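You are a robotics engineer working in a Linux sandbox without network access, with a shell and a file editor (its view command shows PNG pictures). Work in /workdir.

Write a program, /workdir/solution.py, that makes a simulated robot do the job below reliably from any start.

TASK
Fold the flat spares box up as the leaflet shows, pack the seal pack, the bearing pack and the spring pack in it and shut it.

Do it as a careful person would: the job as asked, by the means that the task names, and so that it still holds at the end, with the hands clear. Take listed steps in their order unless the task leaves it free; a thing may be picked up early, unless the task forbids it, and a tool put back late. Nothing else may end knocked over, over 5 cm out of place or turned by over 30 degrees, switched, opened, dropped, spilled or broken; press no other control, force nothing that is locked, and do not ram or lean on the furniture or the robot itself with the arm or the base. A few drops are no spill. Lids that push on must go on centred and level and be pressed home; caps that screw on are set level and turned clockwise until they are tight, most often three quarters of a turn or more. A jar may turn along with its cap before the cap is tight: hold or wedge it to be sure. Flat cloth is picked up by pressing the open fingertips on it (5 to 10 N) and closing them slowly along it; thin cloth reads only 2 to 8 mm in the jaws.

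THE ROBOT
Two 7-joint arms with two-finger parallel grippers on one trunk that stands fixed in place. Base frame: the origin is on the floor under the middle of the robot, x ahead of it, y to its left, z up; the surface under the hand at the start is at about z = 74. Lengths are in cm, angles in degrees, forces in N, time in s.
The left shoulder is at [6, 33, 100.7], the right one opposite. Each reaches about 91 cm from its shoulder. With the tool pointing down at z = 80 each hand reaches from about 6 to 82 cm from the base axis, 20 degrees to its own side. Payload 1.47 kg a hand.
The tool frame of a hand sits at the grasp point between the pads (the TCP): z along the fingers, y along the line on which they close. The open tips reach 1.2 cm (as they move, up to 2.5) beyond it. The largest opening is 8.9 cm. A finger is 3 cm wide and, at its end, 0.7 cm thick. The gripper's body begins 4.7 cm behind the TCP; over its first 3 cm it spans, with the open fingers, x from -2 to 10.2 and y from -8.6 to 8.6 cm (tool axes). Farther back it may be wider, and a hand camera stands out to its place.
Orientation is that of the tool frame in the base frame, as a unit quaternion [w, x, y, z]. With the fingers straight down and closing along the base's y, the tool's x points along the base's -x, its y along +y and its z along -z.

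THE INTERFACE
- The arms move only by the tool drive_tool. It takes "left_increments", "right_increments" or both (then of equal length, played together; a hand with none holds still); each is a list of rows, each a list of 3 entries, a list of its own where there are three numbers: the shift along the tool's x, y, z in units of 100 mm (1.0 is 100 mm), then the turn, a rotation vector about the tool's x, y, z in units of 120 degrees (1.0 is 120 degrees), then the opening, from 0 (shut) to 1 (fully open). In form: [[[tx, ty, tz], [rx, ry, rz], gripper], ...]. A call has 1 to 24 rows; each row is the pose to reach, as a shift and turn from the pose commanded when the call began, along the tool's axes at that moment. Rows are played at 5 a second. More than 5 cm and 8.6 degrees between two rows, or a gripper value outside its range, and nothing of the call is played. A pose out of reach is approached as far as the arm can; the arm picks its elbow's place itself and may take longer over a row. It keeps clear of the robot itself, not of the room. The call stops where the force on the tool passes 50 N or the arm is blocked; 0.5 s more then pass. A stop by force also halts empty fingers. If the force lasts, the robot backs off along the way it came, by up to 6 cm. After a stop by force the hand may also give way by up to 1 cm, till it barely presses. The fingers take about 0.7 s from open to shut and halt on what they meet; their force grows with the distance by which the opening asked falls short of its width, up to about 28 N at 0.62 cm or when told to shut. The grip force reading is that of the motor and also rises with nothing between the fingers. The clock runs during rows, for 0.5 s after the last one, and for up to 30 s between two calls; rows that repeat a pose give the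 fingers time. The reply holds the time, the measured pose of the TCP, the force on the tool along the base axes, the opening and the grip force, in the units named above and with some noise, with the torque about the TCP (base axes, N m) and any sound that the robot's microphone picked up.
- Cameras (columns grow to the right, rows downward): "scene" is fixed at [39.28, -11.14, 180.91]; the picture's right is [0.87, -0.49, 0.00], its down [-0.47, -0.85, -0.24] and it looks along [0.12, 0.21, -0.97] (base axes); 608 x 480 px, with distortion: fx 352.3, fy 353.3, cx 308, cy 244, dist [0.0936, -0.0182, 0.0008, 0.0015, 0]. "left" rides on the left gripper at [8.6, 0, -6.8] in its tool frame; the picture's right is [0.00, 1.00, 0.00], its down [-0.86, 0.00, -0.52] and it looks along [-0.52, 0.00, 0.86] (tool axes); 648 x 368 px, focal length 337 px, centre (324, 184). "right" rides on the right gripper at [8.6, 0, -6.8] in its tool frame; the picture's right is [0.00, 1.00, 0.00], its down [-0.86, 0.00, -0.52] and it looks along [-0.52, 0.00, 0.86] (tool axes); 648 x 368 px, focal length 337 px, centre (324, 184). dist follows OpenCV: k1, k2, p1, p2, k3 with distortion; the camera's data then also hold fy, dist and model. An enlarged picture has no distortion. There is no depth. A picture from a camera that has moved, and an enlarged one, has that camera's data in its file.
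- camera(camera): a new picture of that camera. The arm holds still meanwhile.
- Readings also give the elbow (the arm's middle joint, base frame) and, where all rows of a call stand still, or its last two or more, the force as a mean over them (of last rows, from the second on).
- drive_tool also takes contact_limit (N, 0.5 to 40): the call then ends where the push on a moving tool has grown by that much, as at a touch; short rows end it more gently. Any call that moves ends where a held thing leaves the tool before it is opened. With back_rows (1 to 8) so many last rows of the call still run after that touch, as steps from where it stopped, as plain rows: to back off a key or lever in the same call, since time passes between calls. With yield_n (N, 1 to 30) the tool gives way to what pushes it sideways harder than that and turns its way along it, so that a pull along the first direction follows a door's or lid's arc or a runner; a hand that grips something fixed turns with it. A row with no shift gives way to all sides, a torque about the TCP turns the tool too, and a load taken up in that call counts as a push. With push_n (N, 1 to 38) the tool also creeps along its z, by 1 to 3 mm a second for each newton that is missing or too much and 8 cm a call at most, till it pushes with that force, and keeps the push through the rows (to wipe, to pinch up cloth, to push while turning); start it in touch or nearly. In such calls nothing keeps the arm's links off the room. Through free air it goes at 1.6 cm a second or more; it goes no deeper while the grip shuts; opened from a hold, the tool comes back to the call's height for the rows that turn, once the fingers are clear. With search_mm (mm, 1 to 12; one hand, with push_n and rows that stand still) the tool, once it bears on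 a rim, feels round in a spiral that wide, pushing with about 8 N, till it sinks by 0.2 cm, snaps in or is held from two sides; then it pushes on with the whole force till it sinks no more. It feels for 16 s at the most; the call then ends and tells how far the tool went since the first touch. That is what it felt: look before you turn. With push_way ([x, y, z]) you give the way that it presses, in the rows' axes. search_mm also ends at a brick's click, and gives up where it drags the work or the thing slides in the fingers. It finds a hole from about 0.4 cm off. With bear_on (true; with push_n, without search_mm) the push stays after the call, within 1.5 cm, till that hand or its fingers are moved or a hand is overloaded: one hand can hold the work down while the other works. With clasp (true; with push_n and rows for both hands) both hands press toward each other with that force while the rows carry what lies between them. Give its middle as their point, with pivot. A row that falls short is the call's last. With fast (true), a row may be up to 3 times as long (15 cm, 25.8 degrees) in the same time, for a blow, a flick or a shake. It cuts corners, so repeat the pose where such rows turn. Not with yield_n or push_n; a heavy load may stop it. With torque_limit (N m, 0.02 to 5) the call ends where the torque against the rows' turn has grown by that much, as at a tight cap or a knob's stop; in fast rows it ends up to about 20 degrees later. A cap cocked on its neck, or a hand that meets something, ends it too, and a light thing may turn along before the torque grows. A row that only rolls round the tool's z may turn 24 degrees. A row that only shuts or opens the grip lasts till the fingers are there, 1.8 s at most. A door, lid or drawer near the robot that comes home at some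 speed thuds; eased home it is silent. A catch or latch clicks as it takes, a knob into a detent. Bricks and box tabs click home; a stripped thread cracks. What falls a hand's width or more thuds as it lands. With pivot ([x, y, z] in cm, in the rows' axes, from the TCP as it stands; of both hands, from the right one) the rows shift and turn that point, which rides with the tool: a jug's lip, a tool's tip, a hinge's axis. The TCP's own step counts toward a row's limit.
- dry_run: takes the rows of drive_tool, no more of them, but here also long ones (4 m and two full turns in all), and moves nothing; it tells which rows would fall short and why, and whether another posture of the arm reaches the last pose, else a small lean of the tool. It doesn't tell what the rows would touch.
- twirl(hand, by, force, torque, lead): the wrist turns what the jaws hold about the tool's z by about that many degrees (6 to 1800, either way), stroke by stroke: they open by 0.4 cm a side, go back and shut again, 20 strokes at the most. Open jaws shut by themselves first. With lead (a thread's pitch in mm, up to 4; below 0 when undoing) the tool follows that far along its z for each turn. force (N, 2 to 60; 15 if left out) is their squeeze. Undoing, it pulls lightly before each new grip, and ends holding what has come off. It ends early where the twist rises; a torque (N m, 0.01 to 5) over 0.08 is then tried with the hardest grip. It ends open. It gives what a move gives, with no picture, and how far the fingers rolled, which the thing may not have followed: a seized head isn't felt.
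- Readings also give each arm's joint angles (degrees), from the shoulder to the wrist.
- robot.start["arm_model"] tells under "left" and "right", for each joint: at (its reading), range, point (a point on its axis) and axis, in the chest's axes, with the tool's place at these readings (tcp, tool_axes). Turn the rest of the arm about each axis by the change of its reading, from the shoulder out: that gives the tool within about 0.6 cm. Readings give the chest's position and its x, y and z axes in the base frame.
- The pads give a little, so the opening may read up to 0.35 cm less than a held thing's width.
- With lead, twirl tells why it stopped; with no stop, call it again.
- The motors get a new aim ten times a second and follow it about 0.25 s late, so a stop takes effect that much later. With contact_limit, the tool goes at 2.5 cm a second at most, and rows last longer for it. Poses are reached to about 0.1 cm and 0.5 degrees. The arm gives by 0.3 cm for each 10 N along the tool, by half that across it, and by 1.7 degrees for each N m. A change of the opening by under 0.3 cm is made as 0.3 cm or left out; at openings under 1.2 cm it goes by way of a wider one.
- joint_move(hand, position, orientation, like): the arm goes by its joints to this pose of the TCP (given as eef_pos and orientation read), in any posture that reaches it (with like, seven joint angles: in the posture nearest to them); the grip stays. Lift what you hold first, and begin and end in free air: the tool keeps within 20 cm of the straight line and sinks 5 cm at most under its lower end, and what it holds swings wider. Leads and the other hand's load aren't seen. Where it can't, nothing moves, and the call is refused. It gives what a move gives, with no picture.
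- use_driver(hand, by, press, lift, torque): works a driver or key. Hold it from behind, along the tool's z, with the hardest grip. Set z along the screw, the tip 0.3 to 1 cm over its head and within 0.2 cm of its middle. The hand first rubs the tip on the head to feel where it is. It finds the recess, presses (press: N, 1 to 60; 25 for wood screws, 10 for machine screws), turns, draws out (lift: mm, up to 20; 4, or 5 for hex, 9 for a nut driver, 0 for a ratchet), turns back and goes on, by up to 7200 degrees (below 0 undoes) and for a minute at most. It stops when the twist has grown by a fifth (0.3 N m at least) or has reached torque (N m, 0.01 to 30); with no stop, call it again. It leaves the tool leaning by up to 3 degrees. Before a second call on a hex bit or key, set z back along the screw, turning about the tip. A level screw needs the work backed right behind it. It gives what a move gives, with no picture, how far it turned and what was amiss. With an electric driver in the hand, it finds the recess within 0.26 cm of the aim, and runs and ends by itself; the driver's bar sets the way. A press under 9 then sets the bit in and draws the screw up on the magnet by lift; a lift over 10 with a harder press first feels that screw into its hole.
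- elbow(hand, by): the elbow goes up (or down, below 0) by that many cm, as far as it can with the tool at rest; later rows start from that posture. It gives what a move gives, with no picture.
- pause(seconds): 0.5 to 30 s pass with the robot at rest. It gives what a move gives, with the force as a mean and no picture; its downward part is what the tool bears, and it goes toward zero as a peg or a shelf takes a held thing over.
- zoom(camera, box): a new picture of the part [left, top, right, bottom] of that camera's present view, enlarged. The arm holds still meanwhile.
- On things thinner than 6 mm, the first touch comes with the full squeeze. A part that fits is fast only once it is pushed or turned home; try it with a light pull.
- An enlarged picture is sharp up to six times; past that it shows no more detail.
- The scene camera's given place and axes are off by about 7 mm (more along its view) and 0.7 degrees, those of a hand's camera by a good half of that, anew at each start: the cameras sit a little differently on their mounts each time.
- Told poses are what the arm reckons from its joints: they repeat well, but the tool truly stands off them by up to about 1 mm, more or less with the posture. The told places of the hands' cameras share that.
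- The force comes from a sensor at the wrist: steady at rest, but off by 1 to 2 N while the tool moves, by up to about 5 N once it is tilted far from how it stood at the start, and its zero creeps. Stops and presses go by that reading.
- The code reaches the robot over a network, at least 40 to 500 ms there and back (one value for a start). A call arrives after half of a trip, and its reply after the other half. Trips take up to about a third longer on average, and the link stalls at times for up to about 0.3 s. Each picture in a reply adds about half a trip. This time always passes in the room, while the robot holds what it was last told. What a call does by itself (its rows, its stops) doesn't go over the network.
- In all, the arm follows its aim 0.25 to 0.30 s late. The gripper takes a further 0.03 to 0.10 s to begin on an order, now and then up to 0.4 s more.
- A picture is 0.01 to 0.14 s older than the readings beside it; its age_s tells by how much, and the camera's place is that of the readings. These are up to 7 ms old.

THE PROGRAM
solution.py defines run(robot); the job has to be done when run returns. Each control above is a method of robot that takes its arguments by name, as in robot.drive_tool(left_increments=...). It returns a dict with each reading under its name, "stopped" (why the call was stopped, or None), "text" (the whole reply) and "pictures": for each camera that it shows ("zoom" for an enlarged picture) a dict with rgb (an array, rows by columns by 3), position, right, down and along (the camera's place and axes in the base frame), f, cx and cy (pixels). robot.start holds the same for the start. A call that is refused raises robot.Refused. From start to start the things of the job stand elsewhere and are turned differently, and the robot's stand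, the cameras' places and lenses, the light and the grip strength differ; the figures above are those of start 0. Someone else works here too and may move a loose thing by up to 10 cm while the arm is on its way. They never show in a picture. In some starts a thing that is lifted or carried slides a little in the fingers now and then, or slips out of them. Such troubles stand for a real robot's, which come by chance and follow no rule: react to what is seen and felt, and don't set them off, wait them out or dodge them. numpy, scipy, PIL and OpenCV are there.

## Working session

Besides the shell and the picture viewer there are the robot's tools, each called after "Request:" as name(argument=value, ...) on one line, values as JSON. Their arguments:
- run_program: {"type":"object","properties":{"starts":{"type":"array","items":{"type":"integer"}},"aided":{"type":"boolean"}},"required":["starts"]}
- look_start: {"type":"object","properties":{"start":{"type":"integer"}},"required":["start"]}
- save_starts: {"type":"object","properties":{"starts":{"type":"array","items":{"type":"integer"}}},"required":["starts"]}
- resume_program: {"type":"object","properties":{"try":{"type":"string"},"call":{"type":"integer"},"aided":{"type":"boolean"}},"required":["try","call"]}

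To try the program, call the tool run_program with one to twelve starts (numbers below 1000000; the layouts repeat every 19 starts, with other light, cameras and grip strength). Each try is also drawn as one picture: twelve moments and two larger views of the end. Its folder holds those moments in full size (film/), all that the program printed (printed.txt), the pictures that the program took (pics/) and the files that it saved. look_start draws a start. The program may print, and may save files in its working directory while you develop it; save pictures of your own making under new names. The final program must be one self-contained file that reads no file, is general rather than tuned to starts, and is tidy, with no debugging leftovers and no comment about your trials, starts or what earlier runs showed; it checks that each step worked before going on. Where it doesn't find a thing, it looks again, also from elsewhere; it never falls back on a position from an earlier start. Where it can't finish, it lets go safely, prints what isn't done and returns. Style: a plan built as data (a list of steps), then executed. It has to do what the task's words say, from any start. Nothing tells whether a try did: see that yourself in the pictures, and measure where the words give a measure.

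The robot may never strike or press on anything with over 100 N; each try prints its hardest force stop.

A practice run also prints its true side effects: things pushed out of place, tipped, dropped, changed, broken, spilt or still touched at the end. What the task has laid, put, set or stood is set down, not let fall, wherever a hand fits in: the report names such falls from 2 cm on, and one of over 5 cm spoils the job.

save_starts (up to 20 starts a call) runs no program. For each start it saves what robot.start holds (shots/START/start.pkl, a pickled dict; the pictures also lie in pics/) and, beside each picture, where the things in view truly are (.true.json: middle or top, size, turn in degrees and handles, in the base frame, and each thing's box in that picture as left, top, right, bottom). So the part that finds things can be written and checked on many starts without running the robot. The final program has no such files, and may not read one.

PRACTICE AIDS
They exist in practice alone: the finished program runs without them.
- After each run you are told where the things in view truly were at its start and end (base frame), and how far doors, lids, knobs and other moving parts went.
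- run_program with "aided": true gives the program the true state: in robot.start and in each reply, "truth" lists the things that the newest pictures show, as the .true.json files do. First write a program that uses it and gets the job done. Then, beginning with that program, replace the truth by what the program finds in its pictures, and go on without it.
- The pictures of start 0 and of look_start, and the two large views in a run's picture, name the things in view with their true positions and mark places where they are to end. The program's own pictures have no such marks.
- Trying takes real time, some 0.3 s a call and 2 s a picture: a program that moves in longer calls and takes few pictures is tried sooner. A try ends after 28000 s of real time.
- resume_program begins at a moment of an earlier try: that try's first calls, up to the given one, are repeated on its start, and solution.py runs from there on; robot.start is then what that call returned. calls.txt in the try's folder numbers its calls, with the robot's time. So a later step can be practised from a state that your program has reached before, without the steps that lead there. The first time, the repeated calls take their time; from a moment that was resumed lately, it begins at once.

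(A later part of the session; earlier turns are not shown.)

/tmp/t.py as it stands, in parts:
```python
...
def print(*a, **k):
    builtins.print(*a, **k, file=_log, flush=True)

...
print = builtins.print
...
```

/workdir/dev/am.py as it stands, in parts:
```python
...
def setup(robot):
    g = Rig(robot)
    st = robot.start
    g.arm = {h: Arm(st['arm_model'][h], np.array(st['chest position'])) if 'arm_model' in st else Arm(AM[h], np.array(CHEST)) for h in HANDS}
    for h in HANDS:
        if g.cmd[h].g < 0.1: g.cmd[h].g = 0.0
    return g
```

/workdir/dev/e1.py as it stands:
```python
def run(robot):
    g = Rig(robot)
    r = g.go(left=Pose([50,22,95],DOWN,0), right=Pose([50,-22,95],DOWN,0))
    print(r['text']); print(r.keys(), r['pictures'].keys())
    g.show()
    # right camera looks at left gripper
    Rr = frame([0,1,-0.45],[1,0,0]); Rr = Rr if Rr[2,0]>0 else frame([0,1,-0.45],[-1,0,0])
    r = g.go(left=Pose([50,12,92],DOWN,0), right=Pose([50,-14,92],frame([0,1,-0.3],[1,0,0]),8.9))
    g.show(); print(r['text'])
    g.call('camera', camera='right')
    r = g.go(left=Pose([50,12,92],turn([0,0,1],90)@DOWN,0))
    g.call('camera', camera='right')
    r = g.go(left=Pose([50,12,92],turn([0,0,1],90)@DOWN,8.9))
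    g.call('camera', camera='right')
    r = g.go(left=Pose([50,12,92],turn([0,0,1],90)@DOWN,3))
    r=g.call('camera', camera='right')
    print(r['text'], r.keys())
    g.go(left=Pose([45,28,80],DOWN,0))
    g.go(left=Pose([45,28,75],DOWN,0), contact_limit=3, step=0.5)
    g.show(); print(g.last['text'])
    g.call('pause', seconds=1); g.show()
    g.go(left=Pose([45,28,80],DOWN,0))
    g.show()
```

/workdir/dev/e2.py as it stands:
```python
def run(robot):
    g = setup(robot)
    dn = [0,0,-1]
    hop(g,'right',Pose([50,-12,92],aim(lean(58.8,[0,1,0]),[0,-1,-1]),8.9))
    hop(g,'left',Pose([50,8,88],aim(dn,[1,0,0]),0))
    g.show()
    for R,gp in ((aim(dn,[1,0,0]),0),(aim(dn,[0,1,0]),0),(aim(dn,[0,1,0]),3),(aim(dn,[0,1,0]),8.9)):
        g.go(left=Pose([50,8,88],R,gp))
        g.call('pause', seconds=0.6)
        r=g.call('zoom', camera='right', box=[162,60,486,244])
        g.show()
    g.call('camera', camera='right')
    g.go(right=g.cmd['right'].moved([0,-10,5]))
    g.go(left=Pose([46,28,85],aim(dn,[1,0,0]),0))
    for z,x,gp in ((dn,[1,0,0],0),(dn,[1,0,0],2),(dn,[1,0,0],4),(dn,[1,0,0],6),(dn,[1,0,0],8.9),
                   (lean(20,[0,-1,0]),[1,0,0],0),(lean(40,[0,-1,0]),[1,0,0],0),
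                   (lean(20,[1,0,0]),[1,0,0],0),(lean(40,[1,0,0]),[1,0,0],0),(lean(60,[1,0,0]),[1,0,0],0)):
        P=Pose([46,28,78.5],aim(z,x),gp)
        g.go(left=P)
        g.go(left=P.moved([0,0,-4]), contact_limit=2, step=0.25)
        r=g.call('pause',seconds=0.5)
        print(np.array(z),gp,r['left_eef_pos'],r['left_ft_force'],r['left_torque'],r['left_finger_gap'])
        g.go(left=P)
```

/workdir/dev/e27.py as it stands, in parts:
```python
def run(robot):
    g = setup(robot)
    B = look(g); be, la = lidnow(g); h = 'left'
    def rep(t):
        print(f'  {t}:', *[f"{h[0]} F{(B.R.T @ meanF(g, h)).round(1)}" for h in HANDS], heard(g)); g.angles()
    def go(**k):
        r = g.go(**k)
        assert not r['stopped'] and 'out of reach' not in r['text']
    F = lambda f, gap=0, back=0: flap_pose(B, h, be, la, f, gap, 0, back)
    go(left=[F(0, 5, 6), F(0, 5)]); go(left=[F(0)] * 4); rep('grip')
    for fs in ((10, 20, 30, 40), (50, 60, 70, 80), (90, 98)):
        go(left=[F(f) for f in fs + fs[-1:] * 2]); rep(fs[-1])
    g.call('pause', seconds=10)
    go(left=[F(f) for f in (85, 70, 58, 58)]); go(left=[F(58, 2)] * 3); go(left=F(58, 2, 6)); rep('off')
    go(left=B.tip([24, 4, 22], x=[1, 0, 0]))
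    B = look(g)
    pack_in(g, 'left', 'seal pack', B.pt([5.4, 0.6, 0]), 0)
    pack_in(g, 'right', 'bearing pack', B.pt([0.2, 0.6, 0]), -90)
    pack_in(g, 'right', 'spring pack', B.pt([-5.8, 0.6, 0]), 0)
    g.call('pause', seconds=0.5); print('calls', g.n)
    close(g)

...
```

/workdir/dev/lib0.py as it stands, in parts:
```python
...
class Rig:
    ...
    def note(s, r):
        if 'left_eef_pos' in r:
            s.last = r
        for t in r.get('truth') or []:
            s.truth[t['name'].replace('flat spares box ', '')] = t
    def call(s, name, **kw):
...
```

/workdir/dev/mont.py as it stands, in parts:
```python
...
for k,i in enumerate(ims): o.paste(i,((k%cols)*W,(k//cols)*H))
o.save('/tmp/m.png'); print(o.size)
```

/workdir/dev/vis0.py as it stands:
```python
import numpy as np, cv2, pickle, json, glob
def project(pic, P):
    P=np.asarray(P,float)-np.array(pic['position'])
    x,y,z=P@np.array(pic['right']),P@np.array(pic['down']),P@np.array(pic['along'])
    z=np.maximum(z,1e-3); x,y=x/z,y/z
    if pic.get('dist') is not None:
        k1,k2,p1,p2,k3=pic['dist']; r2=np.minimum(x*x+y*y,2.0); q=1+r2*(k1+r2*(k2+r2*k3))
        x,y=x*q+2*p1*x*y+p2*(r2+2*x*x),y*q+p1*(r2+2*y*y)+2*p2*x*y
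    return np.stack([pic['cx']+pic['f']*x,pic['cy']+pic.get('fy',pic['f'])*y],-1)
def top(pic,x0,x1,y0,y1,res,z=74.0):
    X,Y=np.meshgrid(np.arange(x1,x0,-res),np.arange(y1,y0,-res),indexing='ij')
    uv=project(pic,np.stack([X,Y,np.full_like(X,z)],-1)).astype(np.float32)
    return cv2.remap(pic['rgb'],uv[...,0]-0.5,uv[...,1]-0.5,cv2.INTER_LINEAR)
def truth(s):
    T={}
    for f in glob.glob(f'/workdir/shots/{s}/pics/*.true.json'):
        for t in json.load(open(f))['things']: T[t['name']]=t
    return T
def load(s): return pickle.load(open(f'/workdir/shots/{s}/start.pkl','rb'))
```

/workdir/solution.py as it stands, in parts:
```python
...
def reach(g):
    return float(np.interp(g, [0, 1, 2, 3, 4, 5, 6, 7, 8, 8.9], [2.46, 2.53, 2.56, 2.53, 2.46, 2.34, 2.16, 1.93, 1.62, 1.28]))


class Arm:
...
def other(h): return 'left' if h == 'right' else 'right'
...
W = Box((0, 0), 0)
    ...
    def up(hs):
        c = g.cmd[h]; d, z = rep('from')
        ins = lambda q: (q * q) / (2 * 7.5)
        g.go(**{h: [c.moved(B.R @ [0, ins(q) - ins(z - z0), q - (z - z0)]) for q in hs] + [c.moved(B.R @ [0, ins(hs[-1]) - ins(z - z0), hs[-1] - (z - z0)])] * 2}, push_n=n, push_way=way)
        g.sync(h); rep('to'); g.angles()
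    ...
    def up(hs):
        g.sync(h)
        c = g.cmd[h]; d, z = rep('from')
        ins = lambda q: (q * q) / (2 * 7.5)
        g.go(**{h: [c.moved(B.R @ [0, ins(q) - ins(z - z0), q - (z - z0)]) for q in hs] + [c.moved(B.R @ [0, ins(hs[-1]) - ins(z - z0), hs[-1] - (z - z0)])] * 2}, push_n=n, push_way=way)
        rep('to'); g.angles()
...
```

```bash
cd /workdir/dev
grep -n "push_n" e1.py e2.py e3.py sk1.py | cut -c1-170 | head; python3 - <<'E'
from vis0 import *
import math
ims=[]
for s in range(19):
    T=truth(s); st=load(s); out=[]
    for n in ('seal pack','bearing pack','spring pack'):
        if n in T:
            c=T[n]['centre']; d=min(math.hypot(c[0]-6,c[1]-33),math.hypot(c[0]-6,c[1]+33))
            out.append(f"{n[:4]}({c[0]:.0f},{c[1]:.0f}) y{T[n]['yaw']:.0f} d{d:.0f} {T[n]['size']}" if s<2 else f"{n[:4]}({c[0]:.0f},{c[1]:.0f}) y{T[n]['yaw']:.0f} d{d:.0f}")
    print(s,T['flat spares box']['size'],T['flat spares box']['foot_top_z'][0],*out, st['chest position'])
    im=top(st['pictures']['scene'],15,115,-75,75,0.5).copy()
    for x in (50,75,100): cv2.line(im,(0,int((115-x)*2)),(6,int((115-x)*2)),(255,0,0),1)
    for y in (-50,-25,0,25,50): cv2.line(im,(int((75-y)*2),0),(int((75-y)*2),6),(255,0,0),1)
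    cv2.putText(im,str(s),(3,195),0,0.5,(255,255,0),1); ims.append(im)
ims.append(ims[0]*0)
cv2.imwrite('/tmp/m.png',np.vstack([np.hstack(ims[i:i+5]) for i in range(0,20,5)])[...,::-1])
E
```

```text
0 [20.3, 12.8, 0.3] 74.0 seal(53,38) y-52 d47 [4.6, 7.0, 1.8] bear(48,-8) y-16 d49 [4.8, 4.8, 1.8] spri(56,-22) y-174 d51 [4.0, 7.5, 1.8] [0.01, -0.0, 100.7]
1 [20.3, 12.8, 0.3] 74.0 seal(48,15) y-129 d46 [4.6, 7.0, 1.8] bear(36,-7) y71 d40 [4.8, 4.8, 1.8] spri(66,-40) y115 d60 [4.0, 7.5, 1.8] [-0.01, -0.01, 100.7]
2 [20.3, 12.8, 0.3] 74.0 seal(44,40) y-139 d39 bear(45,-16) y-55 d42 spri(43,-28) y-7 d38 [0.01, -0.01, 100.69]
3 [20.3, 12.8, 0.3] 74.0 seal(63,35) y-43 d57 bear(51,-28) y-31 d45 spri(64,-31) y-89 d58 [0.01, -0.01, 100.72]
4 [20.3, 12.8, 0.3] 74.0 seal(48,12) y-27 d47 bear(61,-41) y86 d55 spri(77,-45) y82 d72 [0.01, -0.0, 100.69]
5 [20.3, 12.8, 0.3] 74.0 seal(46,15) y-5 d44 bear(61,-35) y-108 d55 spri(74,-37) y8 d68 [0.0, -0.01, 100.7]
6 [20.3, 12.8, 0.3] 74.0 seal(49,34) y-121 d43 bear(63,-30) y-178 d57 spri(54,-24) y94 d49 [-0.0, -0.01, 100.69]
7 [20.3, 12.8, 0.3] 74.0 seal(48,41) y-107 d43 bear(39,-18) y56 d36 spri(56,-21) y-33 d52 [-0.0, 0.01, 100.7]
8 [20.3, 12.8, 0.3] 74.0 seal(50,37) y-170 d44 bear(49,-36) y-99 d43 spri(76,-34) y-133 d70 [-0.01, -0.01, 100.69]
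9 [20.3, 12.8, 0.3] 74.0 seal(57,34) y-180 d51 bear(70,-31) y-63 d64 spri(49,-32) y35 d43 [-0.01, -0.01, 100.68]
10 [20.3, 12.8, 0.3] 74.0 seal(46,37) y-168 d40 bear(38,2) y47 d45 spri(67,-15) y140 d63 [-0.01, -0.0, 100.71]
11 [20.3, 12.8, 0.3] 74.0 seal(59,30) y98 d53 bear(60,-22) y26 d56 spri(72,-16) y-169 d68 [-0.0, -0.01, 100.7]
12 [20.3, 12.8, 0.3] 74.0 seal(71,29) y-94 d65 bear(72,-37) y-119 d66 spri(49,-32) y50 d43 [-0.0, 0.01, 100.71]
13 [20.3, 12.8, 0.3] 74.0 seal(61,26) y96 d55 bear(55,-25) y-5 d50 spri(65,-34) y-128 d59 [-0.0, 0.01, 100.69]
14 [20.3, 12.8, 0.3] 74.0 seal(65,35) y55 d59 bear(55,-24) y179 d50 spri(56,-36) y21 d50 [-0.01, -0.01, 100.69]
15 [20.3, 12.8, 0.3] 74.0 seal(59,28) y-174 d53 bear(55,-25) y97 d50 spri(47,-30) y-14 d41 [0.0, 0.02, 100.69]
16 [20.3, 12.8, 0.3] 74.0 seal(42,41) y-66 d37 bear(46,-3) y140 d50 spri(44,-21) y-146 d40 [0.01, 0.01, 100.71]
17 [20.3, 12.8, 0.3] 74.0 seal(47,21) y58 d42 bear(48,-46) y38 d44 spri(45,-31) y152 d39 [-0.0, 0.02, 100.69]
18 [20.3, 12.8, 0.3] 74.0 seal(46,20) y44 d42 bear(58,-42) y163 d53 spri(81,-32) y82 d75 [0.02, -0.0, 100.71]
```

View /tmp/m.png

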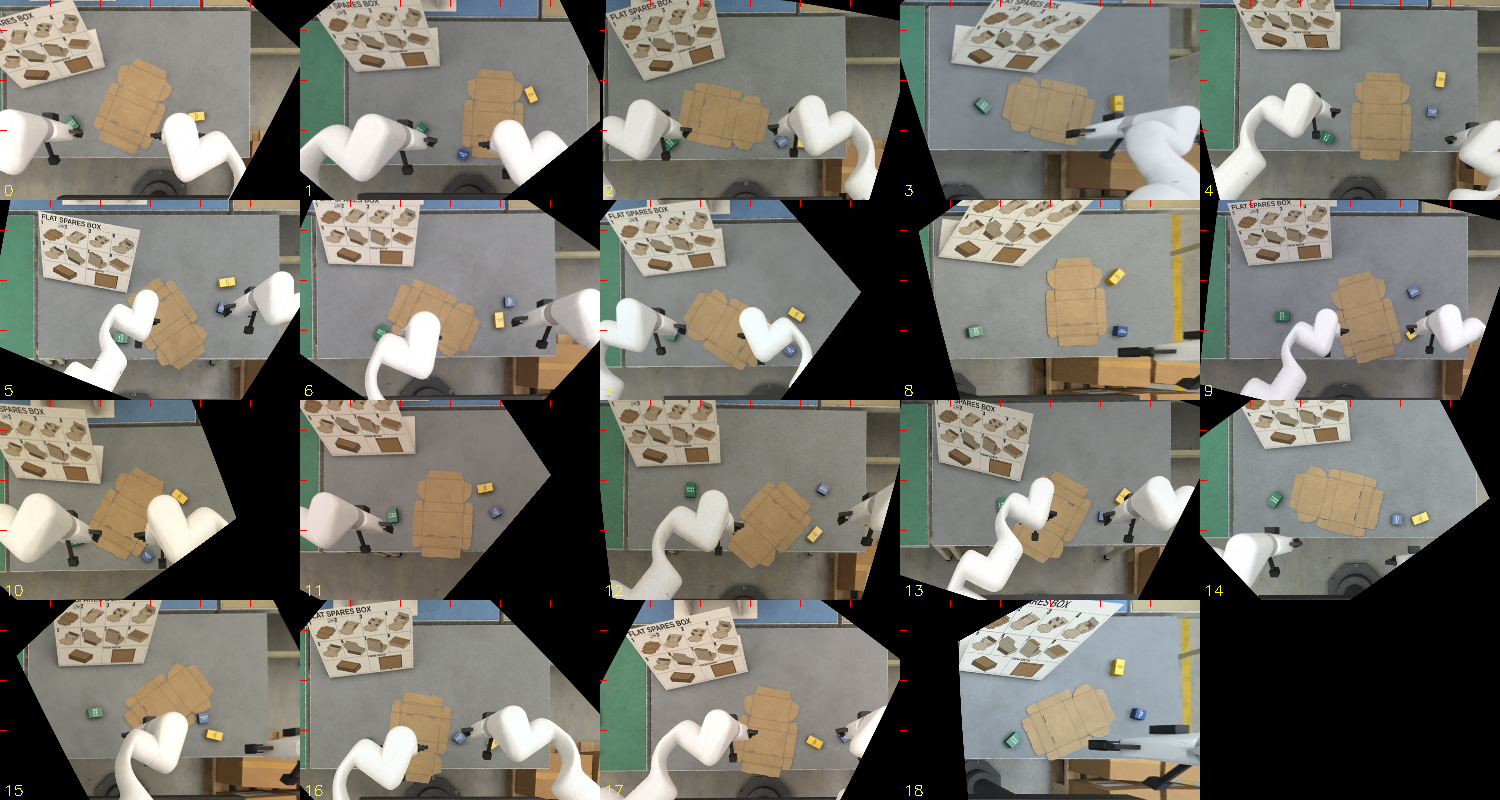

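```bash
mkdir -p /workdir/src; cd /workdir/src; cat > a_base.py <<'E'
"""Fold the flat spares box up, pack the three packs in it and shut it.

Lengths are in cm, angles in degrees, forces in N. The box frame has its origin under the middle of the
base panel, X along the front wall, Y toward the lid and z up. The box is worked with its lid toward the
robot, so the left hand is on its +X side.
"""
import math
import re
from collections import namedtuple

import cv2
import numpy as np
from scipy import ndimage
from scipy.spatial.transform import Rotation

HANDS = ('left', 'right')
SIDE = {'left': 1, 'right': -1}
OTHER = {'left': 'right', 'right': 'left'}
MAX_GAP = 8.9
EX, EY, EZ = np.eye(3)


class Trouble(Exception):
    """A move or a look did not go as planned."""


# ---------------------------------------------------------------- geometry

def sind(a):
    return math.sin(math.radians(a))


def cosd(a):
    return math.cos(math.radians(a))


def wrap(a):
    return (a + 180) % 360 - 180


def unit(v):
    v = np.asarray(v, float)
    return v / np.linalg.norm(v)


def heading(a):
    return np.array([cosd(a), sind(a), 0.0])


def turn(axis, a):
    return Rotation.from_rotvec(unit(axis) * math.radians(a)).as_matrix()


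def lean(a, toward):
    """The direction that is a degrees off straight down, toward a level direction."""
    return unit([toward[0], toward[1], 0]) * sind(a) - EZ * cosd(a)


def aim(z, x):
    """The tool orientation with its fingers along z and its camera toward x."""
    z = unit(z)
    x = unit(np.asarray(x, float) - z * np.dot(x, z))
    return np.column_stack([x, np.cross(z, x), z])


def tip_reach(gap):
    """How far the fingertips stand beyond the TCP at this opening."""
    return float(np.interp(gap, [0, 1, 2, 3, 4, 5, 6, 7, 8, 8.9],
                           [2.46, 2.53, 2.56, 2.53, 2.46, 2.34, 2.16, 1.93, 1.62, 1.28]))


class Pose:
    """A place and orientation of a TCP, with the opening of the fingers."""

    def __init__(self, p, R, gap):
        self.p, self.R, self.gap = np.array(p, float), np.array(R, float), float(gap)

    def moved(self, shift):
        return Pose(self.p + shift, self.R, self.gap)

    def opened(self, gap):
        return Pose(self.p, self.R, gap)

    def backed(self, length):
        return self.moved(-self.R[:, 2] * length)

    def distance(self, other):
        angle = Rotation.from_matrix(self.R.T @ other.R).magnitude()
        return np.linalg.norm(other.p - self.p), math.degrees(angle)

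    def toward(self, other, t):
        spin = Rotation.from_matrix(self.R.T @ other.R).as_rotvec()
        return Pose(self.p + (other.p - self.p) * t, self.R @ Rotation.from_rotvec(spin * t).as_matrix(),
                    self.gap + (other.gap - self.gap) * t)


class Frame:
    """An upright frame whose origin lies on the table."""

    def __init__(self, x, y, z, yaw):
        self.origin, self.yaw = np.array([x, y, z], float), yaw
        self.R = turn(EZ, yaw)

    def point(self, p):
        return self.origin + np.asarray(p, float) @ self.R.T

    def local(self, p):
        return (np.asarray(p, float) - self.origin) @ self.R

    def tip(self, p, x, z=-EZ, gap=0.0, at=(0, 0, 0)):
        """The pose that puts the fingertip (or the spot `at` off it, in tool axes) on the point p."""
        R = self.R @ aim(z, x)
        return Pose(self.point(p) - R @ (EZ * tip_reach(gap) + at), R, gap)


# ---------------------------------------------------------------- the arms

class Arm:
    """The kinematics of one arm, to choose its posture and to tell what it can reach."""

    def __init__(self, model, chest):
        self.zero = np.array(model['at'], float)
        self.limits = np.array(model['range'], float)
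        self.points = np.array(model['point'], float) + chest
        self.axes = np.array([unit(a) for a in model['axis']])
        self.tcp = np.array(model['tcp'], float) + chest
        u, _, vt = np.linalg.svd(np.array(model['tool_axes'], float).T)
        self.tool = u @ vt

    def forward(self, q):
        turns = Rotation.from_rotvec(self.axes * np.radians(q - self.zero)[:, None]).as_matrix()
        R, t, points, axes = np.eye(3), np.zeros(3), [], []
        for T, point, axis in zip(turns, self.points, self.axes):
            points.append(R @ point + t)
            axes.append(R @ axis)
            t, R = t + R @ (point - T @ point), R @ T
        return R @ self.tcp + t, R @ self.tool, np.array(points), np.array(axes)

    def inverse(self, pose, q):
        q = np.array(q, float)
        for _ in range(60):
            p, R, points, axes = self.forward(q)
            error = np.r_[(pose.p - p) / 30, Rotation.from_matrix(pose.R @ R.T).as_rotvec()]
            J = np.vstack([np.cross(axes, p - points).T / 30, axes.T])
            inverse = J.T @ np.linalg.inv(J @ J.T + 1e-4 * np.eye(6))
            relax = -np.radians(q) * [0, 0, 1, 0, 0.3, 0, 0]
            step = inverse @ error + 0.3 * (relax - inverse @ (J @ relax))
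            size = np.abs(step).max()
            q = np.clip(q + np.degrees(step) * min(1, 0.3 / (size + 1e-9)),
                        self.limits[:, 0] + 2, self.limits[:, 1] - 2)
            if size < 1e-3:
                break
        return q, np.linalg.norm(error[:3]) * 30 + np.degrees(np.linalg.norm(error[3:])) * 0.3

    def posture(self, pose):
        """Joint angles for a pose, elbow up and wrist little twisted."""
        out = pose.p - pose.R[:, 2] * 25 - self.points[0]
        swing = math.degrees(math.atan2(out[1], out[0])) * self.axes[0][2]
        tries = [self.inverse(pose, [swing, 10, 0, 90, 0, 70, roll]) for roll in (-120, 0, 120)]
        return min(tries, key=lambda t: t[1] * 100 + np.abs(t[0]) @ [0, 0, 1, 0, 1, 0, 0.3])[0]

    def spare_reach(self, pose):
        """How much farther from its shoulder the wrist could go in this pose."""
        wrist = pose.p - pose.R[:, 2] * WRIST_BACK
        return ARM_SPAN - np.linalg.norm(wrist - self.points[1])


class Rig:
    """Both arms, driven by absolute poses."""

    def __init__(self, robot):
        self.robot = robot
        self.last = robot.start
        self.heard = ''
        chest = np.array(robot.start['chest position'])
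        self.arm = {h: Arm(robot.start['arm_model'][h], chest) for h in HANDS}
        self.cmd = {h: self.measured(h) for h in HANDS}
        self.zero = {h: np.zeros(3) for h in HANDS}

    def call(self, name, **args):
        try:
            reply = getattr(self.robot, name)(**args)
        except self.robot.Refused as why:
            raise Trouble(f'{name} was refused: {why}')
        if 'left_eef_pos' in reply:
            self.last = reply
        self.heard += ' '.join(line for line in reply['text'].splitlines() if 'heard' in line)
        return reply

    def measured(self, hand):
        w, x, y, z = self.last[hand + '_orientation']
        return Pose(self.last[hand + '_eef_pos'], Rotation.from_quat([x, y, z, w]).as_matrix(),
                    self.last[hand + '_finger_gap'])

    def gap(self, hand):
        return self.last[hand + '_finger_gap']

    def tip(self, hand, at=(0, 0, 0)):
        pose = self.measured(hand)
        return pose.p + pose.R @ (EZ * tip_reach(self.cmd[hand].gap) + at)

    def force(self, hand):
        """The force on the tool since it was last tared."""
        return np.array(self.last.get(hand + '_mean force', self.last[hand + '_ft_force'])) - self.zero[hand]

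    def tare(self, hand):
        self.zero[hand] = self.zero[hand] + self.force(hand)

    def sync(self, hand):
        self.cmd[hand] = self.measured(hand).opened(self.cmd[hand].gap)

    def wait(self, seconds):
        self.call('pause', seconds=seconds)

    def rows(self, hand, poses):
        base = self.cmd[hand]
        return [[(base.R.T @ (q.p - base.p) / 10).tolist(),
                 (Rotation.from_matrix(base.R.T @ q.R).as_rotvec(degrees=True) / 120).tolist(),
                 float(np.clip(q.gap / MAX_GAP, 0, 1))] for q in poses]

    def go(self, ways, step=4.0, settle=0, carrying=False, **options):
        """Take each hand through its list of poses, together; then stand still for `settle` rows."""
        at, path = {h: self.cmd[h] for h in ways}, []
        for i in range(max(map(len, ways.values()))):
            to = {h: way[min(i, len(way) - 1)] for h, way in ways.items()}
            spans = [at[h].distance(to[h]) for h in ways]
            n = max(1, *(math.ceil(max(d / step, a / 8) - 1e-6) for d, a in spans))
            path += [{h: at[h].toward(to[h], (k + 1) / n) for h in ways} for k in range(n)]
            at = to
        path += [at] * settle
        while path:
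            part = path[:24 if len(path) <= 24 else min(24, len(path) - settle - 1)]
            rows = {h + '_increments': self.rows(h, [row[h] for row in part]) for h in ways}
            reply = self.call('drive_tool', **rows, **options)
            why = reply['stopped'] or ''.join(re.findall('.*out of reach.*', reply['text']))
            if not why:
                self.cmd.update(part[-1])
                path = path[len(part):]
                continue
            row = re.search(r'row (\d+)', why)
            played = int(row.group(1)) if row else len(part)
            for h in ways:
                self.cmd[h] = self.measured(h).opened(part[played - 1][h].gap)
            if carrying or 'left the tool' not in why:
                raise Trouble(why)
            path = path[played:]

    def move(self, hand, *poses, **options):
        self.go({hand: list(poses)}, **options)

    def press(self, hand, poses, force, way=None, **options):
        """Go through poses while pushing along `way` (the fingers, if none is given) with this force."""
        R = self.cmd[hand].R
        if way is None:
            way = R[:, 2]
        else:
            options['push_way'] = (R.T @ way).tolist()
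        self.go({hand: poses}, push_n=float(np.clip(force - self.zero[hand] @ way, 1, 38)), **options)
        self.sync(hand)

    def hop(self, hand, pose):
        """Go to a pose in free air by the joints, into the usual posture."""
        x, y, z, w = Rotation.from_matrix(pose.R).as_quat()
        reply = self.call('joint_move', hand=hand, position=pose.p.tolist(), orientation=[w, x, y, z],
                          like=self.arm[hand].posture(pose).tolist())
        self.sync(hand)
        if reply['stopped']:
            raise Trouble(reply['stopped'])
        if abs(self.cmd[hand].gap - pose.gap) > 0.2:
            self.move(hand, pose)
E
cat > z_dev.py <<'E'

import builtins, pickle, time
_log = open('log.txt', 'w')
def log(*a, **k):
    builtins.print(*a, **k, file=_log, flush=True)
np.set_printoptions(precision=2, suppress=True, linewidth=200)
TRUTH = {}
NCALL = [0]
_call = Rig.call
def _dev_call(self, name, **args):
    r = _call(self, name, **args)
    NCALL[0] += 1
    for t in r.get('truth') or []:
        TRUTH[t['name'].replace('flat spares box ', '')] = dict(t, call=NCALL[0])
    if r.get('stopped') or 'out of reach' in r['text']:
        log('   [%d] STOP' % NCALL[0], (r.get('stopped') or ''.join(re.findall('.*out of reach.*', r['text'])))[:230])
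    return r
Rig.call = _dev_call
E
cat > t_survey.py <<'E'
def run(robot):
    g = Rig(robot); W = Frame(0, 0, 74, 0); D = []
    def snap(h, tag):
        r = g.call('camera', camera=h)
        D.append(dict(tag=tag, hand=h, pic={k: v for k, v in r['pictures'][h].items() if k != 'rgb'}, png=cv2.imencode('.png', r['pictures'][h]['rgb'])[1], truth=r.get('truth'), pose={k: (g.measured(k).p, g.measured(k).R, g.gap(k)) for k in HANDS}))
    S = lambda h, ln, y=34, az=90: W.tip([50, SIDE[h] * y, 34], heading(SIDE[h] * az), lean(ln, [0, SIDE[h]]), gap=MAX_GAP)
    log('start', [(g.measured(h).p, g.measured(h).R[:, 2]) for h in HANDS])
    for h in HANDS: g.hop(h, S(h, 0)); log(g.last[h + '_joint angles'])
    g.wait(0.5); log('F', g.force('left'), g.force('right'), [k for k in g.last if 'mean' in k])
    for h in HANDS: snap(h, 'shallow')
    g.go({h: [S(h, 22, 42)] for h in HANDS}, settle=1)
    for h in HANDS: snap(h, 'steep')
    g.go({h: [S(h, 0, 34)] for h in HANDS})
    def box():
        g.call('camera', camera='scene'); b = TRUTH['flat spares box']; log('  box', b['centre'], b['yaw'], b['tilt']); return Frame(*b['centre'][:2], 74, b['yaw'])
    h = 'right'; M = np.array([0, 3, 0.]); goal = Frame(54.5, -10, 74, 90)
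    for k in range(4):
        B = box(); da = wrap(goal.yaw - B.yaw); d = goal.point(M) - B.point(M)
        if abs(da) < 1.5 and np.linalg.norm(d) < 0.6: break
        h = 'left' if (B.point(M) + goal.point(M))[1] > 0 else 'right'
        da = float(np.clip(da, -120, 120)); log('  want', h, da, d)
        P = lambda s, t, z: W.tip([*(B.point(M) + d * s)[:2], z], heading(SIDE[h] * 45 + da * (t - 0.5)), gap=MAX_GAP)
        g.move(h, P(0, 0, 12), P(0, 0, 0.9), settle=3); g.tare(h)
        g.press(h, [g.cmd[h]] * 4, 7); z = g.tip(h)[2] - 74; log('  z', z, g.force(h))
        g.press(h, [P(1, 0, z), P(1, 1, z)], 7, step=2); log('  z', g.tip(h)[2] - 74, g.force(h), g.gap(h))
        g.move(h, g.cmd[h].moved(EZ * 6)); g.sync(h)
        g.move(h, S(h, 0)); snap(h, 'drag')
    C = B.point([0, 5, 0])
    for az, ht, ln in ((90, 24, 0), (35, 28, -5), (135, 28, 0)):
        try:
            g.go({h: [W.tip([*(C + heading(SIDE[h] * az) * 13)[:2], ht], heading(SIDE[h] * az), lean(ln, heading(SIDE[h] * az)), gap=MAX_GAP)] for h in HANDS}, settle=1)
        except Trouble: pass
        for h in HANDS: snap(h, 'cal')
    pickle.dump(D, open('data.pkl', 'wb'))
E
python3 - <<'E'
exec(open('a_base.py').read())
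import pickle
st=pickle.load(open('/workdir/shots/16/start.pkl','rb'))
A=Arm(st['arm_model']['left'],np.array(st['chest position']))
print(A.points.round(1), A.tcp, A.tool.round(2))
for d in (60,66,69,70,71,72,73):
  for ln in (0,20):
    p=Pose([6+d,33,77],aim(lean(ln,[1,0]),[1,0,0]),0); q=A.posture(p); e=A.inverse(p,q)[1]; P=A.forward(q)[2]
    print(d,ln,q.round(0),round(e,2),(P[5]-p.p).round(1),np.linalg.norm(P[5]-P[1]).round(1))
E
cat > mk <<'E'
#!/bin/bash
cd /workdir/src; cat "$@" > ../solution.py
E
chmod +x mk; ./mk a_base.py z_dev.py t_survey.py
```

```text
[[  6.   33.  100.7]
 [  6.   33.  100.7]
 [ -1.   49.3 124. ]
 [  3.3  47.6 126.5]
 [ 33.   29.3 130.5]
 [ 33.   29.3 130.5]
 [ 39.2  24.8 120.8]] [ 39.14  24.75 105.82] [[-1.  0. -0.]
 [ 0.  1. -0.]
 [ 0. -0. -1.]]
60 0 [ 0. 39. -0. 95. -0. 45.  0.] 0.0 [-7.6  0.  24.7] 52.4
60 20 [  0.  32.  -0. 117.  -0.  11.   0.] 0.0 [-15.6   0.   20.6] 44.5
66 0 [ 0. 51. -0. 75. -0. 55.  0.] 0.0 [-7.6  0.  24.7] 58.4
66 20 [  0.  40.  -0. 101.  -0.  18.   0.] 0.0 [-15.6   0.   20.6] 50.5
69 0 [ 0. 58. -0. 61. -0. 61.  0.] 0.0 [-7.6  0.  24.7] 61.4
69 20 [ 0. 45. -0. 92. -0. 23.  0.] 0.0 [-15.6   0.   20.6] 53.5
70 0 [ 0. 62. -0. 55. -0. 63.  0.] 0.0 [-7.6  0.  24.7] 62.4
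70 20 [ 0. 47. -0. 89. -0. 24.  0.] 0.0 [-15.6   0.   20.6] 54.5
71 0 [ 0. 66. -0. 48. -0. 67.  0.] 0.0 [-7.6  0.  24.7] 63.4
71 20 [ 0. 49. -0. 86. -0. 26.  0.] 0.0 [-15.6   0.   20.6] 55.5
72 0 [ 0. 71.  0. 37. -0. 72.  0.] 0.0 [-7.6  0.  24.7] 64.4
72 20 [ 0. 51. -0. 82. -0. 27.  0.] 0.0 [-15.6   0.   20.6] 56.5
73 0 [ 0. 80. -0. 22.  0. 79.  0.] 1.09 [-8.1  0.  24.7] 64.9
73 20 [ 0. 53. -0. 78. -0. 29.  0.] 0.0 [-15.6   0.   20.6] 57.5
```

Request:
run_program(starts=[3,8,14,13], aided=true)

```text
start 3: the program ran to its end; ended at 88 s after 46 calls; force stops 0; side effects: none; picture: runs/051_start3/film.png
truly, at the start (base frame, cm): flat spares box middle [60.0, -3.1, 74.1], turned -12.0 degrees; seal pack middle [62.6, 35.1, 74.9], turned -43.0 degrees; flat spares box inside top [60.0, -3.0, 74.3], turned -12.0 degrees; bearing pack middle [51.0, -28.3, 74.9], turned -31.0 degrees; spring pack middle [64.1, -31.3, 74.9], turned -89.0 degrees; flat spares box left back ear middle [49.5, 8.1, 74.1], turned to 0.0 degrees (shut 90.0, open 0.0); flat spares box left lid wing middle [52.4, 16.3, 74.1], turned to 0.0 degrees (shut 90.0, open 0.0); flat spares box left side middle [47.7, -0.5, 74.1], turned to 0.0 degrees (shut 90.0, open 0.0); flat spares box back wall middle [61.8, 5.5, 74.1], turned to -0.0 degrees (shut 90.0, open 0.0); flat spares box lid middle [63.6, 13.6, 74.1], turned to -0.0 degrees (shut 90.0, open 0.0); flat spares box left front ear middle [45.8, -9.3, 74.1], turned to -0.0 degrees (shut 90.0, open 0.0); flat spares box lid flap middle [65.2, 21.3, 74.1], turned to 0.0 degrees (shut 90.0, open 0.0); flat spares box inner wall middle [57.0, -17.1, 74.1], turned to -0.0 degrees (shut 90.0, open 0.0); flat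 spares box wall top middle [57.5, -14.4, 74.1], turned to -0.0 degrees (shut 90.0, open 0.0); flat spares box front wall middle [58.1, -11.8, 74.1], turned to -0.0 degrees (shut 90.0, open 0.0); flat spares box right lid wing middle [74.8, 11.5, 74.1], turned to 0.0 degrees (shut 90.0, open 0.0)
truly, at the end (base frame, cm): flat spares box middle [50.9, -12.6, 74.2], turned -4.0 degrees; seal pack middle [62.6, 35.1, 74.9], turned -43.0 degrees; flat spares box inside top [50.9, -12.4, 74.3], turned -4.0 degrees; bearing pack middle [50.7, -31.5, 74.9], turned -5.0 degrees; spring pack middle [64.1, -31.3, 74.9], turned -89.0 degrees; flat spares box left lid wing middle [40.7, 5.6, 74.2], turned to 0.0 degrees (shut 90.0, open 0.0); flat spares box left back ear middle [39.0, -2.9, 74.2], turned to 0.0 degrees (shut 90.0, open 0.0); flat spares box left side middle [38.4, -11.7, 74.2], turned to 0.0 degrees (shut 90.0, open 0.0); flat spares box left front ear middle [37.8, -20.6, 74.2], turned to 0.0 degrees (shut 90.0, open 0.0); flat spares box lid middle [52.2, 4.5, 74.2], turned to 0.0 degrees (shut 90.0, open 0.0); flat spares box front wall middle [50.3, -21.4, 74.2], turned to 0.0 degrees (shut 90.0, open 0.0); flat spares box back wall middle [51.6, -3.8, 74.2], turned to -0.0 degrees (shut 90.0, open 0.0); flat spares box wall top middle [50.1, -24.1, 74.2], turned to 0.1 degrees (shut 90.0, open 0.0); flat spares box inner wall middle [49.9, -26.8, 74.2], turned to 0.0 degrees (shut 90.0, open 0.0); flat spares box lid flap middle [52.7, 12.4, 74.2], turned to 0.0 degrees (shut 90.0, open 0.0); flat spares box right lid wing middle [63.6, 4.0, 74.2], turned to 0.0 degrees (shut 90.0, open 0.0)
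truly, parts that move: flat spares box left back ear turns from 90 (shut) to 0 (open) degrees: 0 at the start, 0 to 0 on the way, 0 at the end; flat spares box left lid wing turns from 90 (shut) to 0 (open) degrees: 0 at the start, 0 to 0 on the way, 0 at the end; flat spares box left side turns from 90 (shut) to 0 (open) degrees: 0 at the start, 0 to 0 on the way, 0 at the end; flat spares box back wall turns from 90 (shut) to 0 (open) degrees: -0 at the start, -0 to -0 on the way, -0 at the end; flat spares box lid turns from 90 (shut) to 0 (open) degrees: -0 at the start, -0 to -0 on the way, 0 at the end; flat spares box left front ear turns from 90 (shut) to 0 (open) degrees: -0 at the start, -0 to -0 on the way, 0 at the end; flat spares box lid flap turns from 90 (shut) to 0 (open) degrees: 0 at the start, 0 to 0 on the way, 0 at the end; flat spares box inner wall turns from 90 (shut) to 0 (open) degrees: -0 at the start, -0 to -0 on the way, 0 at the end

start 8: the program ran to its end; ended at 79 s after 46 calls; force stops 0; side effects: none; picture: runs/051_start8/film.png
truly, at the start (base frame, cm): flat spares box middle [58.6, -14.8, 74.1], turned -88.0 degrees; seal pack middle [49.6, 36.9, 74.9], turned -170.0 degrees; flat spares box inside top [58.8, -14.8, 74.3], turned -88.0 degrees; bearing pack middle [48.6, -35.7, 74.9], turned -99.0 degrees; spring pack middle [75.6, -33.5, 74.9], turned -133.0 degrees; flat spares box right front ear middle [50.1, -27.6, 74.1], turned to -0.0 degrees (shut 90.0, open 0.0); flat spares box inner wall middle [44.4, -15.3, 74.1], turned to -0.0 degrees (shut 90.0, open 0.0); flat spares box right side middle [59.0, -27.3, 74.1], turned to 0.0 degrees (shut 90.0, open 0.0); flat spares box wall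 top middle [47.0, -15.2, 74.1], turned to -0.0 degrees (shut 90.0, open 0.0); flat spares box front wall middle [49.8, -15.1, 74.1], turned to -0.0 degrees (shut 90.0, open 0.0); flat spares box left front ear middle [49.2, -2.6, 74.1], turned to -0.0 degrees (shut 90.0, open 0.0); flat spares box left side middle [58.2, -2.2, 74.1], turned to 0.0 degrees (shut 90.0, open 0.0); flat spares box right back ear middle [67.8, -27.0, 74.1], turned to 0.0 degrees (shut 90.0, open 0.0); flat spares box back wall middle [67.4, -14.5, 74.1], turned to -0.0 degrees (shut 90.0, open 0.0); flat spares box left back ear middle [66.9, -1.9, 74.1], turned to 0.0 degrees (shut 90.0, open 0.0)
truly, at the end (base frame, cm): flat spares box middle [47.8, -10.9, 74.2], turned -74.0 degrees; seal pack middle [49.6, 36.9, 74.9], turned -170.0 degrees; flat spares box inside top [48.0, -10.8, 74.3], turned -74.0 degrees; bearing pack middle [48.6, -35.7, 74.9], turned -99.0 degrees; spring pack middle [75.6, -33.5, 74.9], turned -133.0 degrees; flat spares box left side middle [44.4, 1.2, 74.2], turned to 0.0 degrees (shut 90.0, open 0.0); flat spares box right front ear middle [42.6, -25.4, 74.2], turned to 0.0 degrees (shut 90.0, open 0.0); flat spares box front wall middle [39.3, -13.3, 74.2], turned to 0.0 degrees (shut 90.0, open 0.0); flat spares box right side middle [51.2, -23.0, 74.2], turned to 0.0 degrees (shut 90.0, open 0.0); flat spares box left front ear middle [35.7, -1.3, 74.2], turned to 0.0 degrees (shut 90.0, open 0.0); flat spares box left back ear middle [52.8, 3.6, 74.2], turned to 0.0 degrees (shut 90.0, open 0.0); flat spares box wall top middle [36.7, -14.0, 74.2], turned to 0.0 degrees (shut 90.0, open 0.0); flat spares box inner wall middle [34.1, -14.8, 74.2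], turned to -0.0 degrees (shut 90.0, open 0.0); flat spares box back wall middle [56.3, -8.5, 74.1], turned to -0.0 degrees (shut 90.0, open 0.0); flat spares box right back ear middle [59.7, -20.5, 74.2], turned to 0.0 degrees (shut 90.0, open 0.0); flat spares box left lid wing middle [61.4, 4.9, 74.2], turned to 0.0 degrees (shut 90.0, open 0.0)
truly, parts that move: flat spares box right front ear turns from 90 (shut) to 0 (open) degrees: -0 at the start, -0 to -0 on the way, 0 at the end; flat spares box inner wall turns from 90 (shut) to 0 (open) degrees: -0 at the start, -0 to -0 on the way, -0 at the end; flat spares box right side turns from 90 (shut) to 0 (open) degrees: 0 at the start, 0 to 0 on the way, 0 at the end; flat spares box wall top turns from 90 (shut) to 0 (open) degrees: -0 at the start, -0 to -0 on the way, 0 at the end; flat spares box front wall turns from 90 (shut) to 0 (open) degrees: -0 at the start, -0 to -0 on the way, 0 at the end; flat spares box left front ear turns from 90 (shut) to 0 (open) degrees: -0 at the start, -0 to -0 on the way, 0 at the end; flat spares box left side turns from 90 (shut) to 0 (open) degrees: 0 at the start, 0 to 0 on the way, 0 at the end; flat spares box right back ear turns from 90 (shut) to 0 (open) degrees: 0 at the start, 0 to 0 on the way, 0 at the end

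start 14: the program ran to its end; ended at 81 s after 46 calls; force stops 0; side effects: none; picture: runs/051_start14/film.png
truly, at the start (base frame, cm): flat spares box middle [63.3, 0.6, 74.1], turned -13.0 degrees; seal pack middle [64.6, 35.1, 74.9], turned 55.0 degrees; flat spares box inside top [63.3, 0.7, 74.3], turned -13.0 degrees; bearing pack middle [55.0, -24.2, 74.9], turned 179.0 degrees; spring pack middle [55.6, -35.5, 74.9], turned 21.0 degrees; flat spares box left lid wing middle [56.1, 20.1, 74.1], turned to 0.0 degrees (shut 90.0, open 0.0); flat spares box left back ear middle [53.1, 12.0, 74.1], turned to 0.0 degrees (shut 90.0, open 0.0); flat spares box left side middle [51.0, 3.4, 74.1], turned to 0.0 degrees (shut 90.0, open 0.0); flat spares box lid middle [67.2, 17.2, 74.1], turned to -0.0 degrees (shut 90.0, open 0.0); flat spares box back wall middle [65.3, 9.2, 74.1], turned to -0.0 degrees (shut 90.0, open 0.0); flat spares box lid flap middle [69.0, 24.9, 74.1], turned to 0.0 degrees (shut 90.0, open 0.0); flat spares box left front ear middle [49.0, -5.3, 74.1], turned to -0.0 degrees (shut 90.0, open 0.0); flat spares box inner wall middle [60.0, -13.3, 74.1], turned to -0.0 degrees (shut 90.0, open 0.0); flat spares box wall top middle [60.6, -10.7, 74.1], turned to -0.0 degrees (shut 90.0, open 0.0); flat spares box front wall middle [61.3, -8.0, 74.1], turned to -0.0 degrees (shut 90.0, open 0.0); flat spares box right lid wing middle [78.4, 14.9, 74.1], turned to 0.0 degrees (shut 90.0, open 0.0)
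truly, at the end (base frame, cm): flat spares box middle [51.7, -11.4, 74.2], turned 3.0 degrees; seal pack middle [64.6, 35.1, 74.9], turned 55.0 degrees; flat spares box inside top [51.7, -11.2, 74.3], turned 3.0 degrees; bearing pack middle [53.2, -30.4, 74.9], turned -179.0 degrees; spring pack middle [55.7, -36.7, 74.9], turned 19.0 degrees; flat spares box left lid wing middle [39.4, 5.4, 74.2], turned to 0.0 degrees (shut 90.0, open 0.0); flat spares box left side middle [39.1, -12.0, 74.2], turned to 0.0 degrees (shut 90.0, open 0.0); flat spares box left front ear middle [39.6, -21.0, 74.2], turned to 0.0 degrees (shut 90.0, open 0.0); flat spares box lid middle [50.8, 5.7, 74.2], turned to -0.0 degrees (shut 90.0, open 0.0); flat spares box left back ear middle [38.7, -3.3, 74.2], turned to 0.1 degrees (shut 90.0, open 0.0); flat spares box back wall middle [51.2, -2.6, 74.2], turned to -0.0 degrees (shut 90.0, open 0.0); flat spares box front wall middle [52.1, -20.2, 74.2], turned to 0.0 degrees (shut 90.0, open 0.0); flat spares box wall top middle [52.3, -23.0, 74.2], turned to 0.1 degrees (shut 90.0, open 0.0); flat spares box lid flap middle [50.4, 13.5, 74.2], turned to 0.0 degrees (shut 90.0, open 0.0); flat spares box inner wall middle [52.4, -25.6, 74.2], turned to 0.1 degrees (shut 90.0, open 0.0); flat spares box right lid wing middle [62.3, 6.6, 74.2], turned to 0.0 degrees (shut 90.0, open 0.0)
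truly, parts that move: flat spares box left lid wing turns from 90 (shut) to 0 (open) degrees: 0 at the start, 0 to 0 on the way, 0 at the end; flat spares box left back ear turns from 90 (shut) to 0 (open) degrees: 0 at the start, 0 to 0.1 on the way, 0.1 at the end; flat spares box left side turns from 90 (shut) to 0 (open) degrees: 0 at the start, 0 to 0 on the way, 0 at the end; flat spares box lid turns from 90 (shut) to 0 (open) degrees: -0 at the start, -0 to -0 on the way, -0 at the end; flat spares box back wall turns from 90 (shut) to 0 (open) degrees: -0 at the start, -0 to -0 on the way, -0 at the end; flat spares box lid flap turns from 90 (shut) to 0 (open) degrees: 0 at the start, 0 to 0 on the way, 0 at the end; flat spares box left front ear turns from 90 (shut) to 0 (open) degrees: -0 at the start, -0 to -0 on the way, 0 at the end; flat spares box inner wall turns from 90 (shut) to 0 (open) degrees: -0 at the start, -0 to 0.1 on the way, 0.1 at the end

start 13: the program ran to its end; ended at 68 s after 46 calls; force stops 0; side effects: none; picture: runs/051_start13/film.png
truly, at the start (base frame, cm): flat spares box middle [59.3, -1.1, 74.1], turned 61.0 degrees; seal pack middle [60.9, 25.5, 74.9], turned 96.0 degrees; flat spares box inside top [59.2, -1.0, 74.3], turned 61.0 degrees; bearing pack middle [55.1, -25.0, 74.9], turned -5.0 degrees; spring pack middle [64.7, -34.4, 74.9], turned -128.0 degrees; flat spares box lid middle [44.4, 7.3, 74.1], turned to -0.0 degrees (shut 90.0, open 0.0); flat spares box right lid wing middle [49.8, 17.4, 74.1], turned to 0.0 degrees (shut 90.0, open 0.0); flat spares box lid flap middle [37.5, 11.2, 74.1], turned to -0.0 degrees (shut 90.0, open 0.0); flat spares box back wall middle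 [51.6, 3.2, 74.1], turned to -0.0 degrees (shut 90.0, open 0.0); flat spares box right back ear middle [57.8, 14.1, 74.1], turned to 0.0 degrees (shut 90.0, open 0.0); flat spares box left lid wing middle [38.5, -2.6, 74.1], turned to 0.0 degrees (shut 90.0, open 0.0); flat spares box left back ear middle [45.5, -7.7, 74.1], turned to 0.0 degrees (shut 90.0, open 0.0); flat spares box left side middle [53.1, -12.1, 74.1], turned to 0.0 degrees (shut 90.0, open 0.0); flat spares box right side middle [65.5, 9.8, 74.1], turned to 0.0 degrees (shut 90.0, open 0.0); flat spares box left front ear middle [61.0, -16.5, 74.1], turned to -0.0 degrees (shut 90.0, open 0.0); flat spares box front wall middle [67.0, -5.4, 74.1], turned to -0.0 degrees (shut 90.0, open 0.0)
truly, at the end (base frame, cm): flat spares box middle [54.7, -9.9, 74.2], turned 70.0 degrees; seal pack middle [60.9, 25.5, 74.9], turned 96.0 degrees; flat spares box inside top [54.5, -9.8, 74.3], turned 70.0 degrees; bearing pack middle [54.0, -28.1, 74.9], turned -21.0 degrees; spring pack middle [64.7, -34.4, 74.9], turned -128.0 degrees; flat spares box left back ear middle [42.1, -18.6, 74.2], turned to 0.0 degrees (shut 90.0, open 0.0); flat spares box right lid wing middle [42.3, 7.0, 74.2], turned to 0.0 degrees (shut 90.0, open 0.0); flat spares box lid middle [38.6, -3.9, 74.2], turned to -0.0 degrees (shut 90.0, open 0.0); flat spares box left lid wing middle [34.3, -14.6, 74.2], turned to 0.0 degrees (shut 90.0, open 0.0); flat spares box right back ear middle [50.8, 5.0, 74.2], turned to 0.0 degrees (shut 90.0, open 0.0); flat spares box back wall middle [46.4, -6.8, 74.2], turned to 0.0 degrees (shut 90.0, open 0.0); flat spares box lid flap middle [31.2, -1.2, 74.1], turned to -0.0 degrees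 (shut 90.0, open 0.0); flat spares box left side middle [50.3, -21.6, 74.2], turned to 0.1 degrees (shut 90.0, open 0.0); flat spares box right side middle [59.0, 1.9, 74.2], turned to 0.0 degrees (shut 90.0, open 0.0); flat spares box left front ear middle [58.7, -24.8, 74.2], turned to 0.4 degrees (shut 90.0, open 0.0); flat spares box front wall middle [62.9, -12.9, 74.2], turned to 0.0 degrees (shut 90.0, open 0.0)
truly, parts that move: flat spares box lid turns from 90 (shut) to 0 (open) degrees: -0 at the start, -0 to -0 on the way, -0 at the end; flat spares box right lid wing turns from 90 (shut) to 0 (open) degrees: 0 at the start, 0 to 0 on the way, 0 at the end; flat spares box lid flap turns from 90 (shut) to 0 (open) degrees: -0 at the start, -0 to -0 on the way, -0 at the end; flat spares box back wall turns from 90 (shut) to 0 (open) degrees: -0 at the start, -0 to -0 on the way, 0 at the end; flat spares box right back ear turns from 90 (shut) to 0 (open) degrees: 0 at the start, 0 to 0 on the way, 0 at the end; flat spares box left lid wing turns from 90 (shut) to 0 (open) degrees: 0 at the start, 0 to 0 on the way, 0 at the end; flat spares box left back ear turns from 90 (shut) to 0 (open) degrees: 0 at the start, 0 to 0 on the way, 0 at the end; flat spares box left side turns from 90 (shut) to 0 (open) degrees: 0 at the start, 0 to 0.1 on the way, 0.1 at the end
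```

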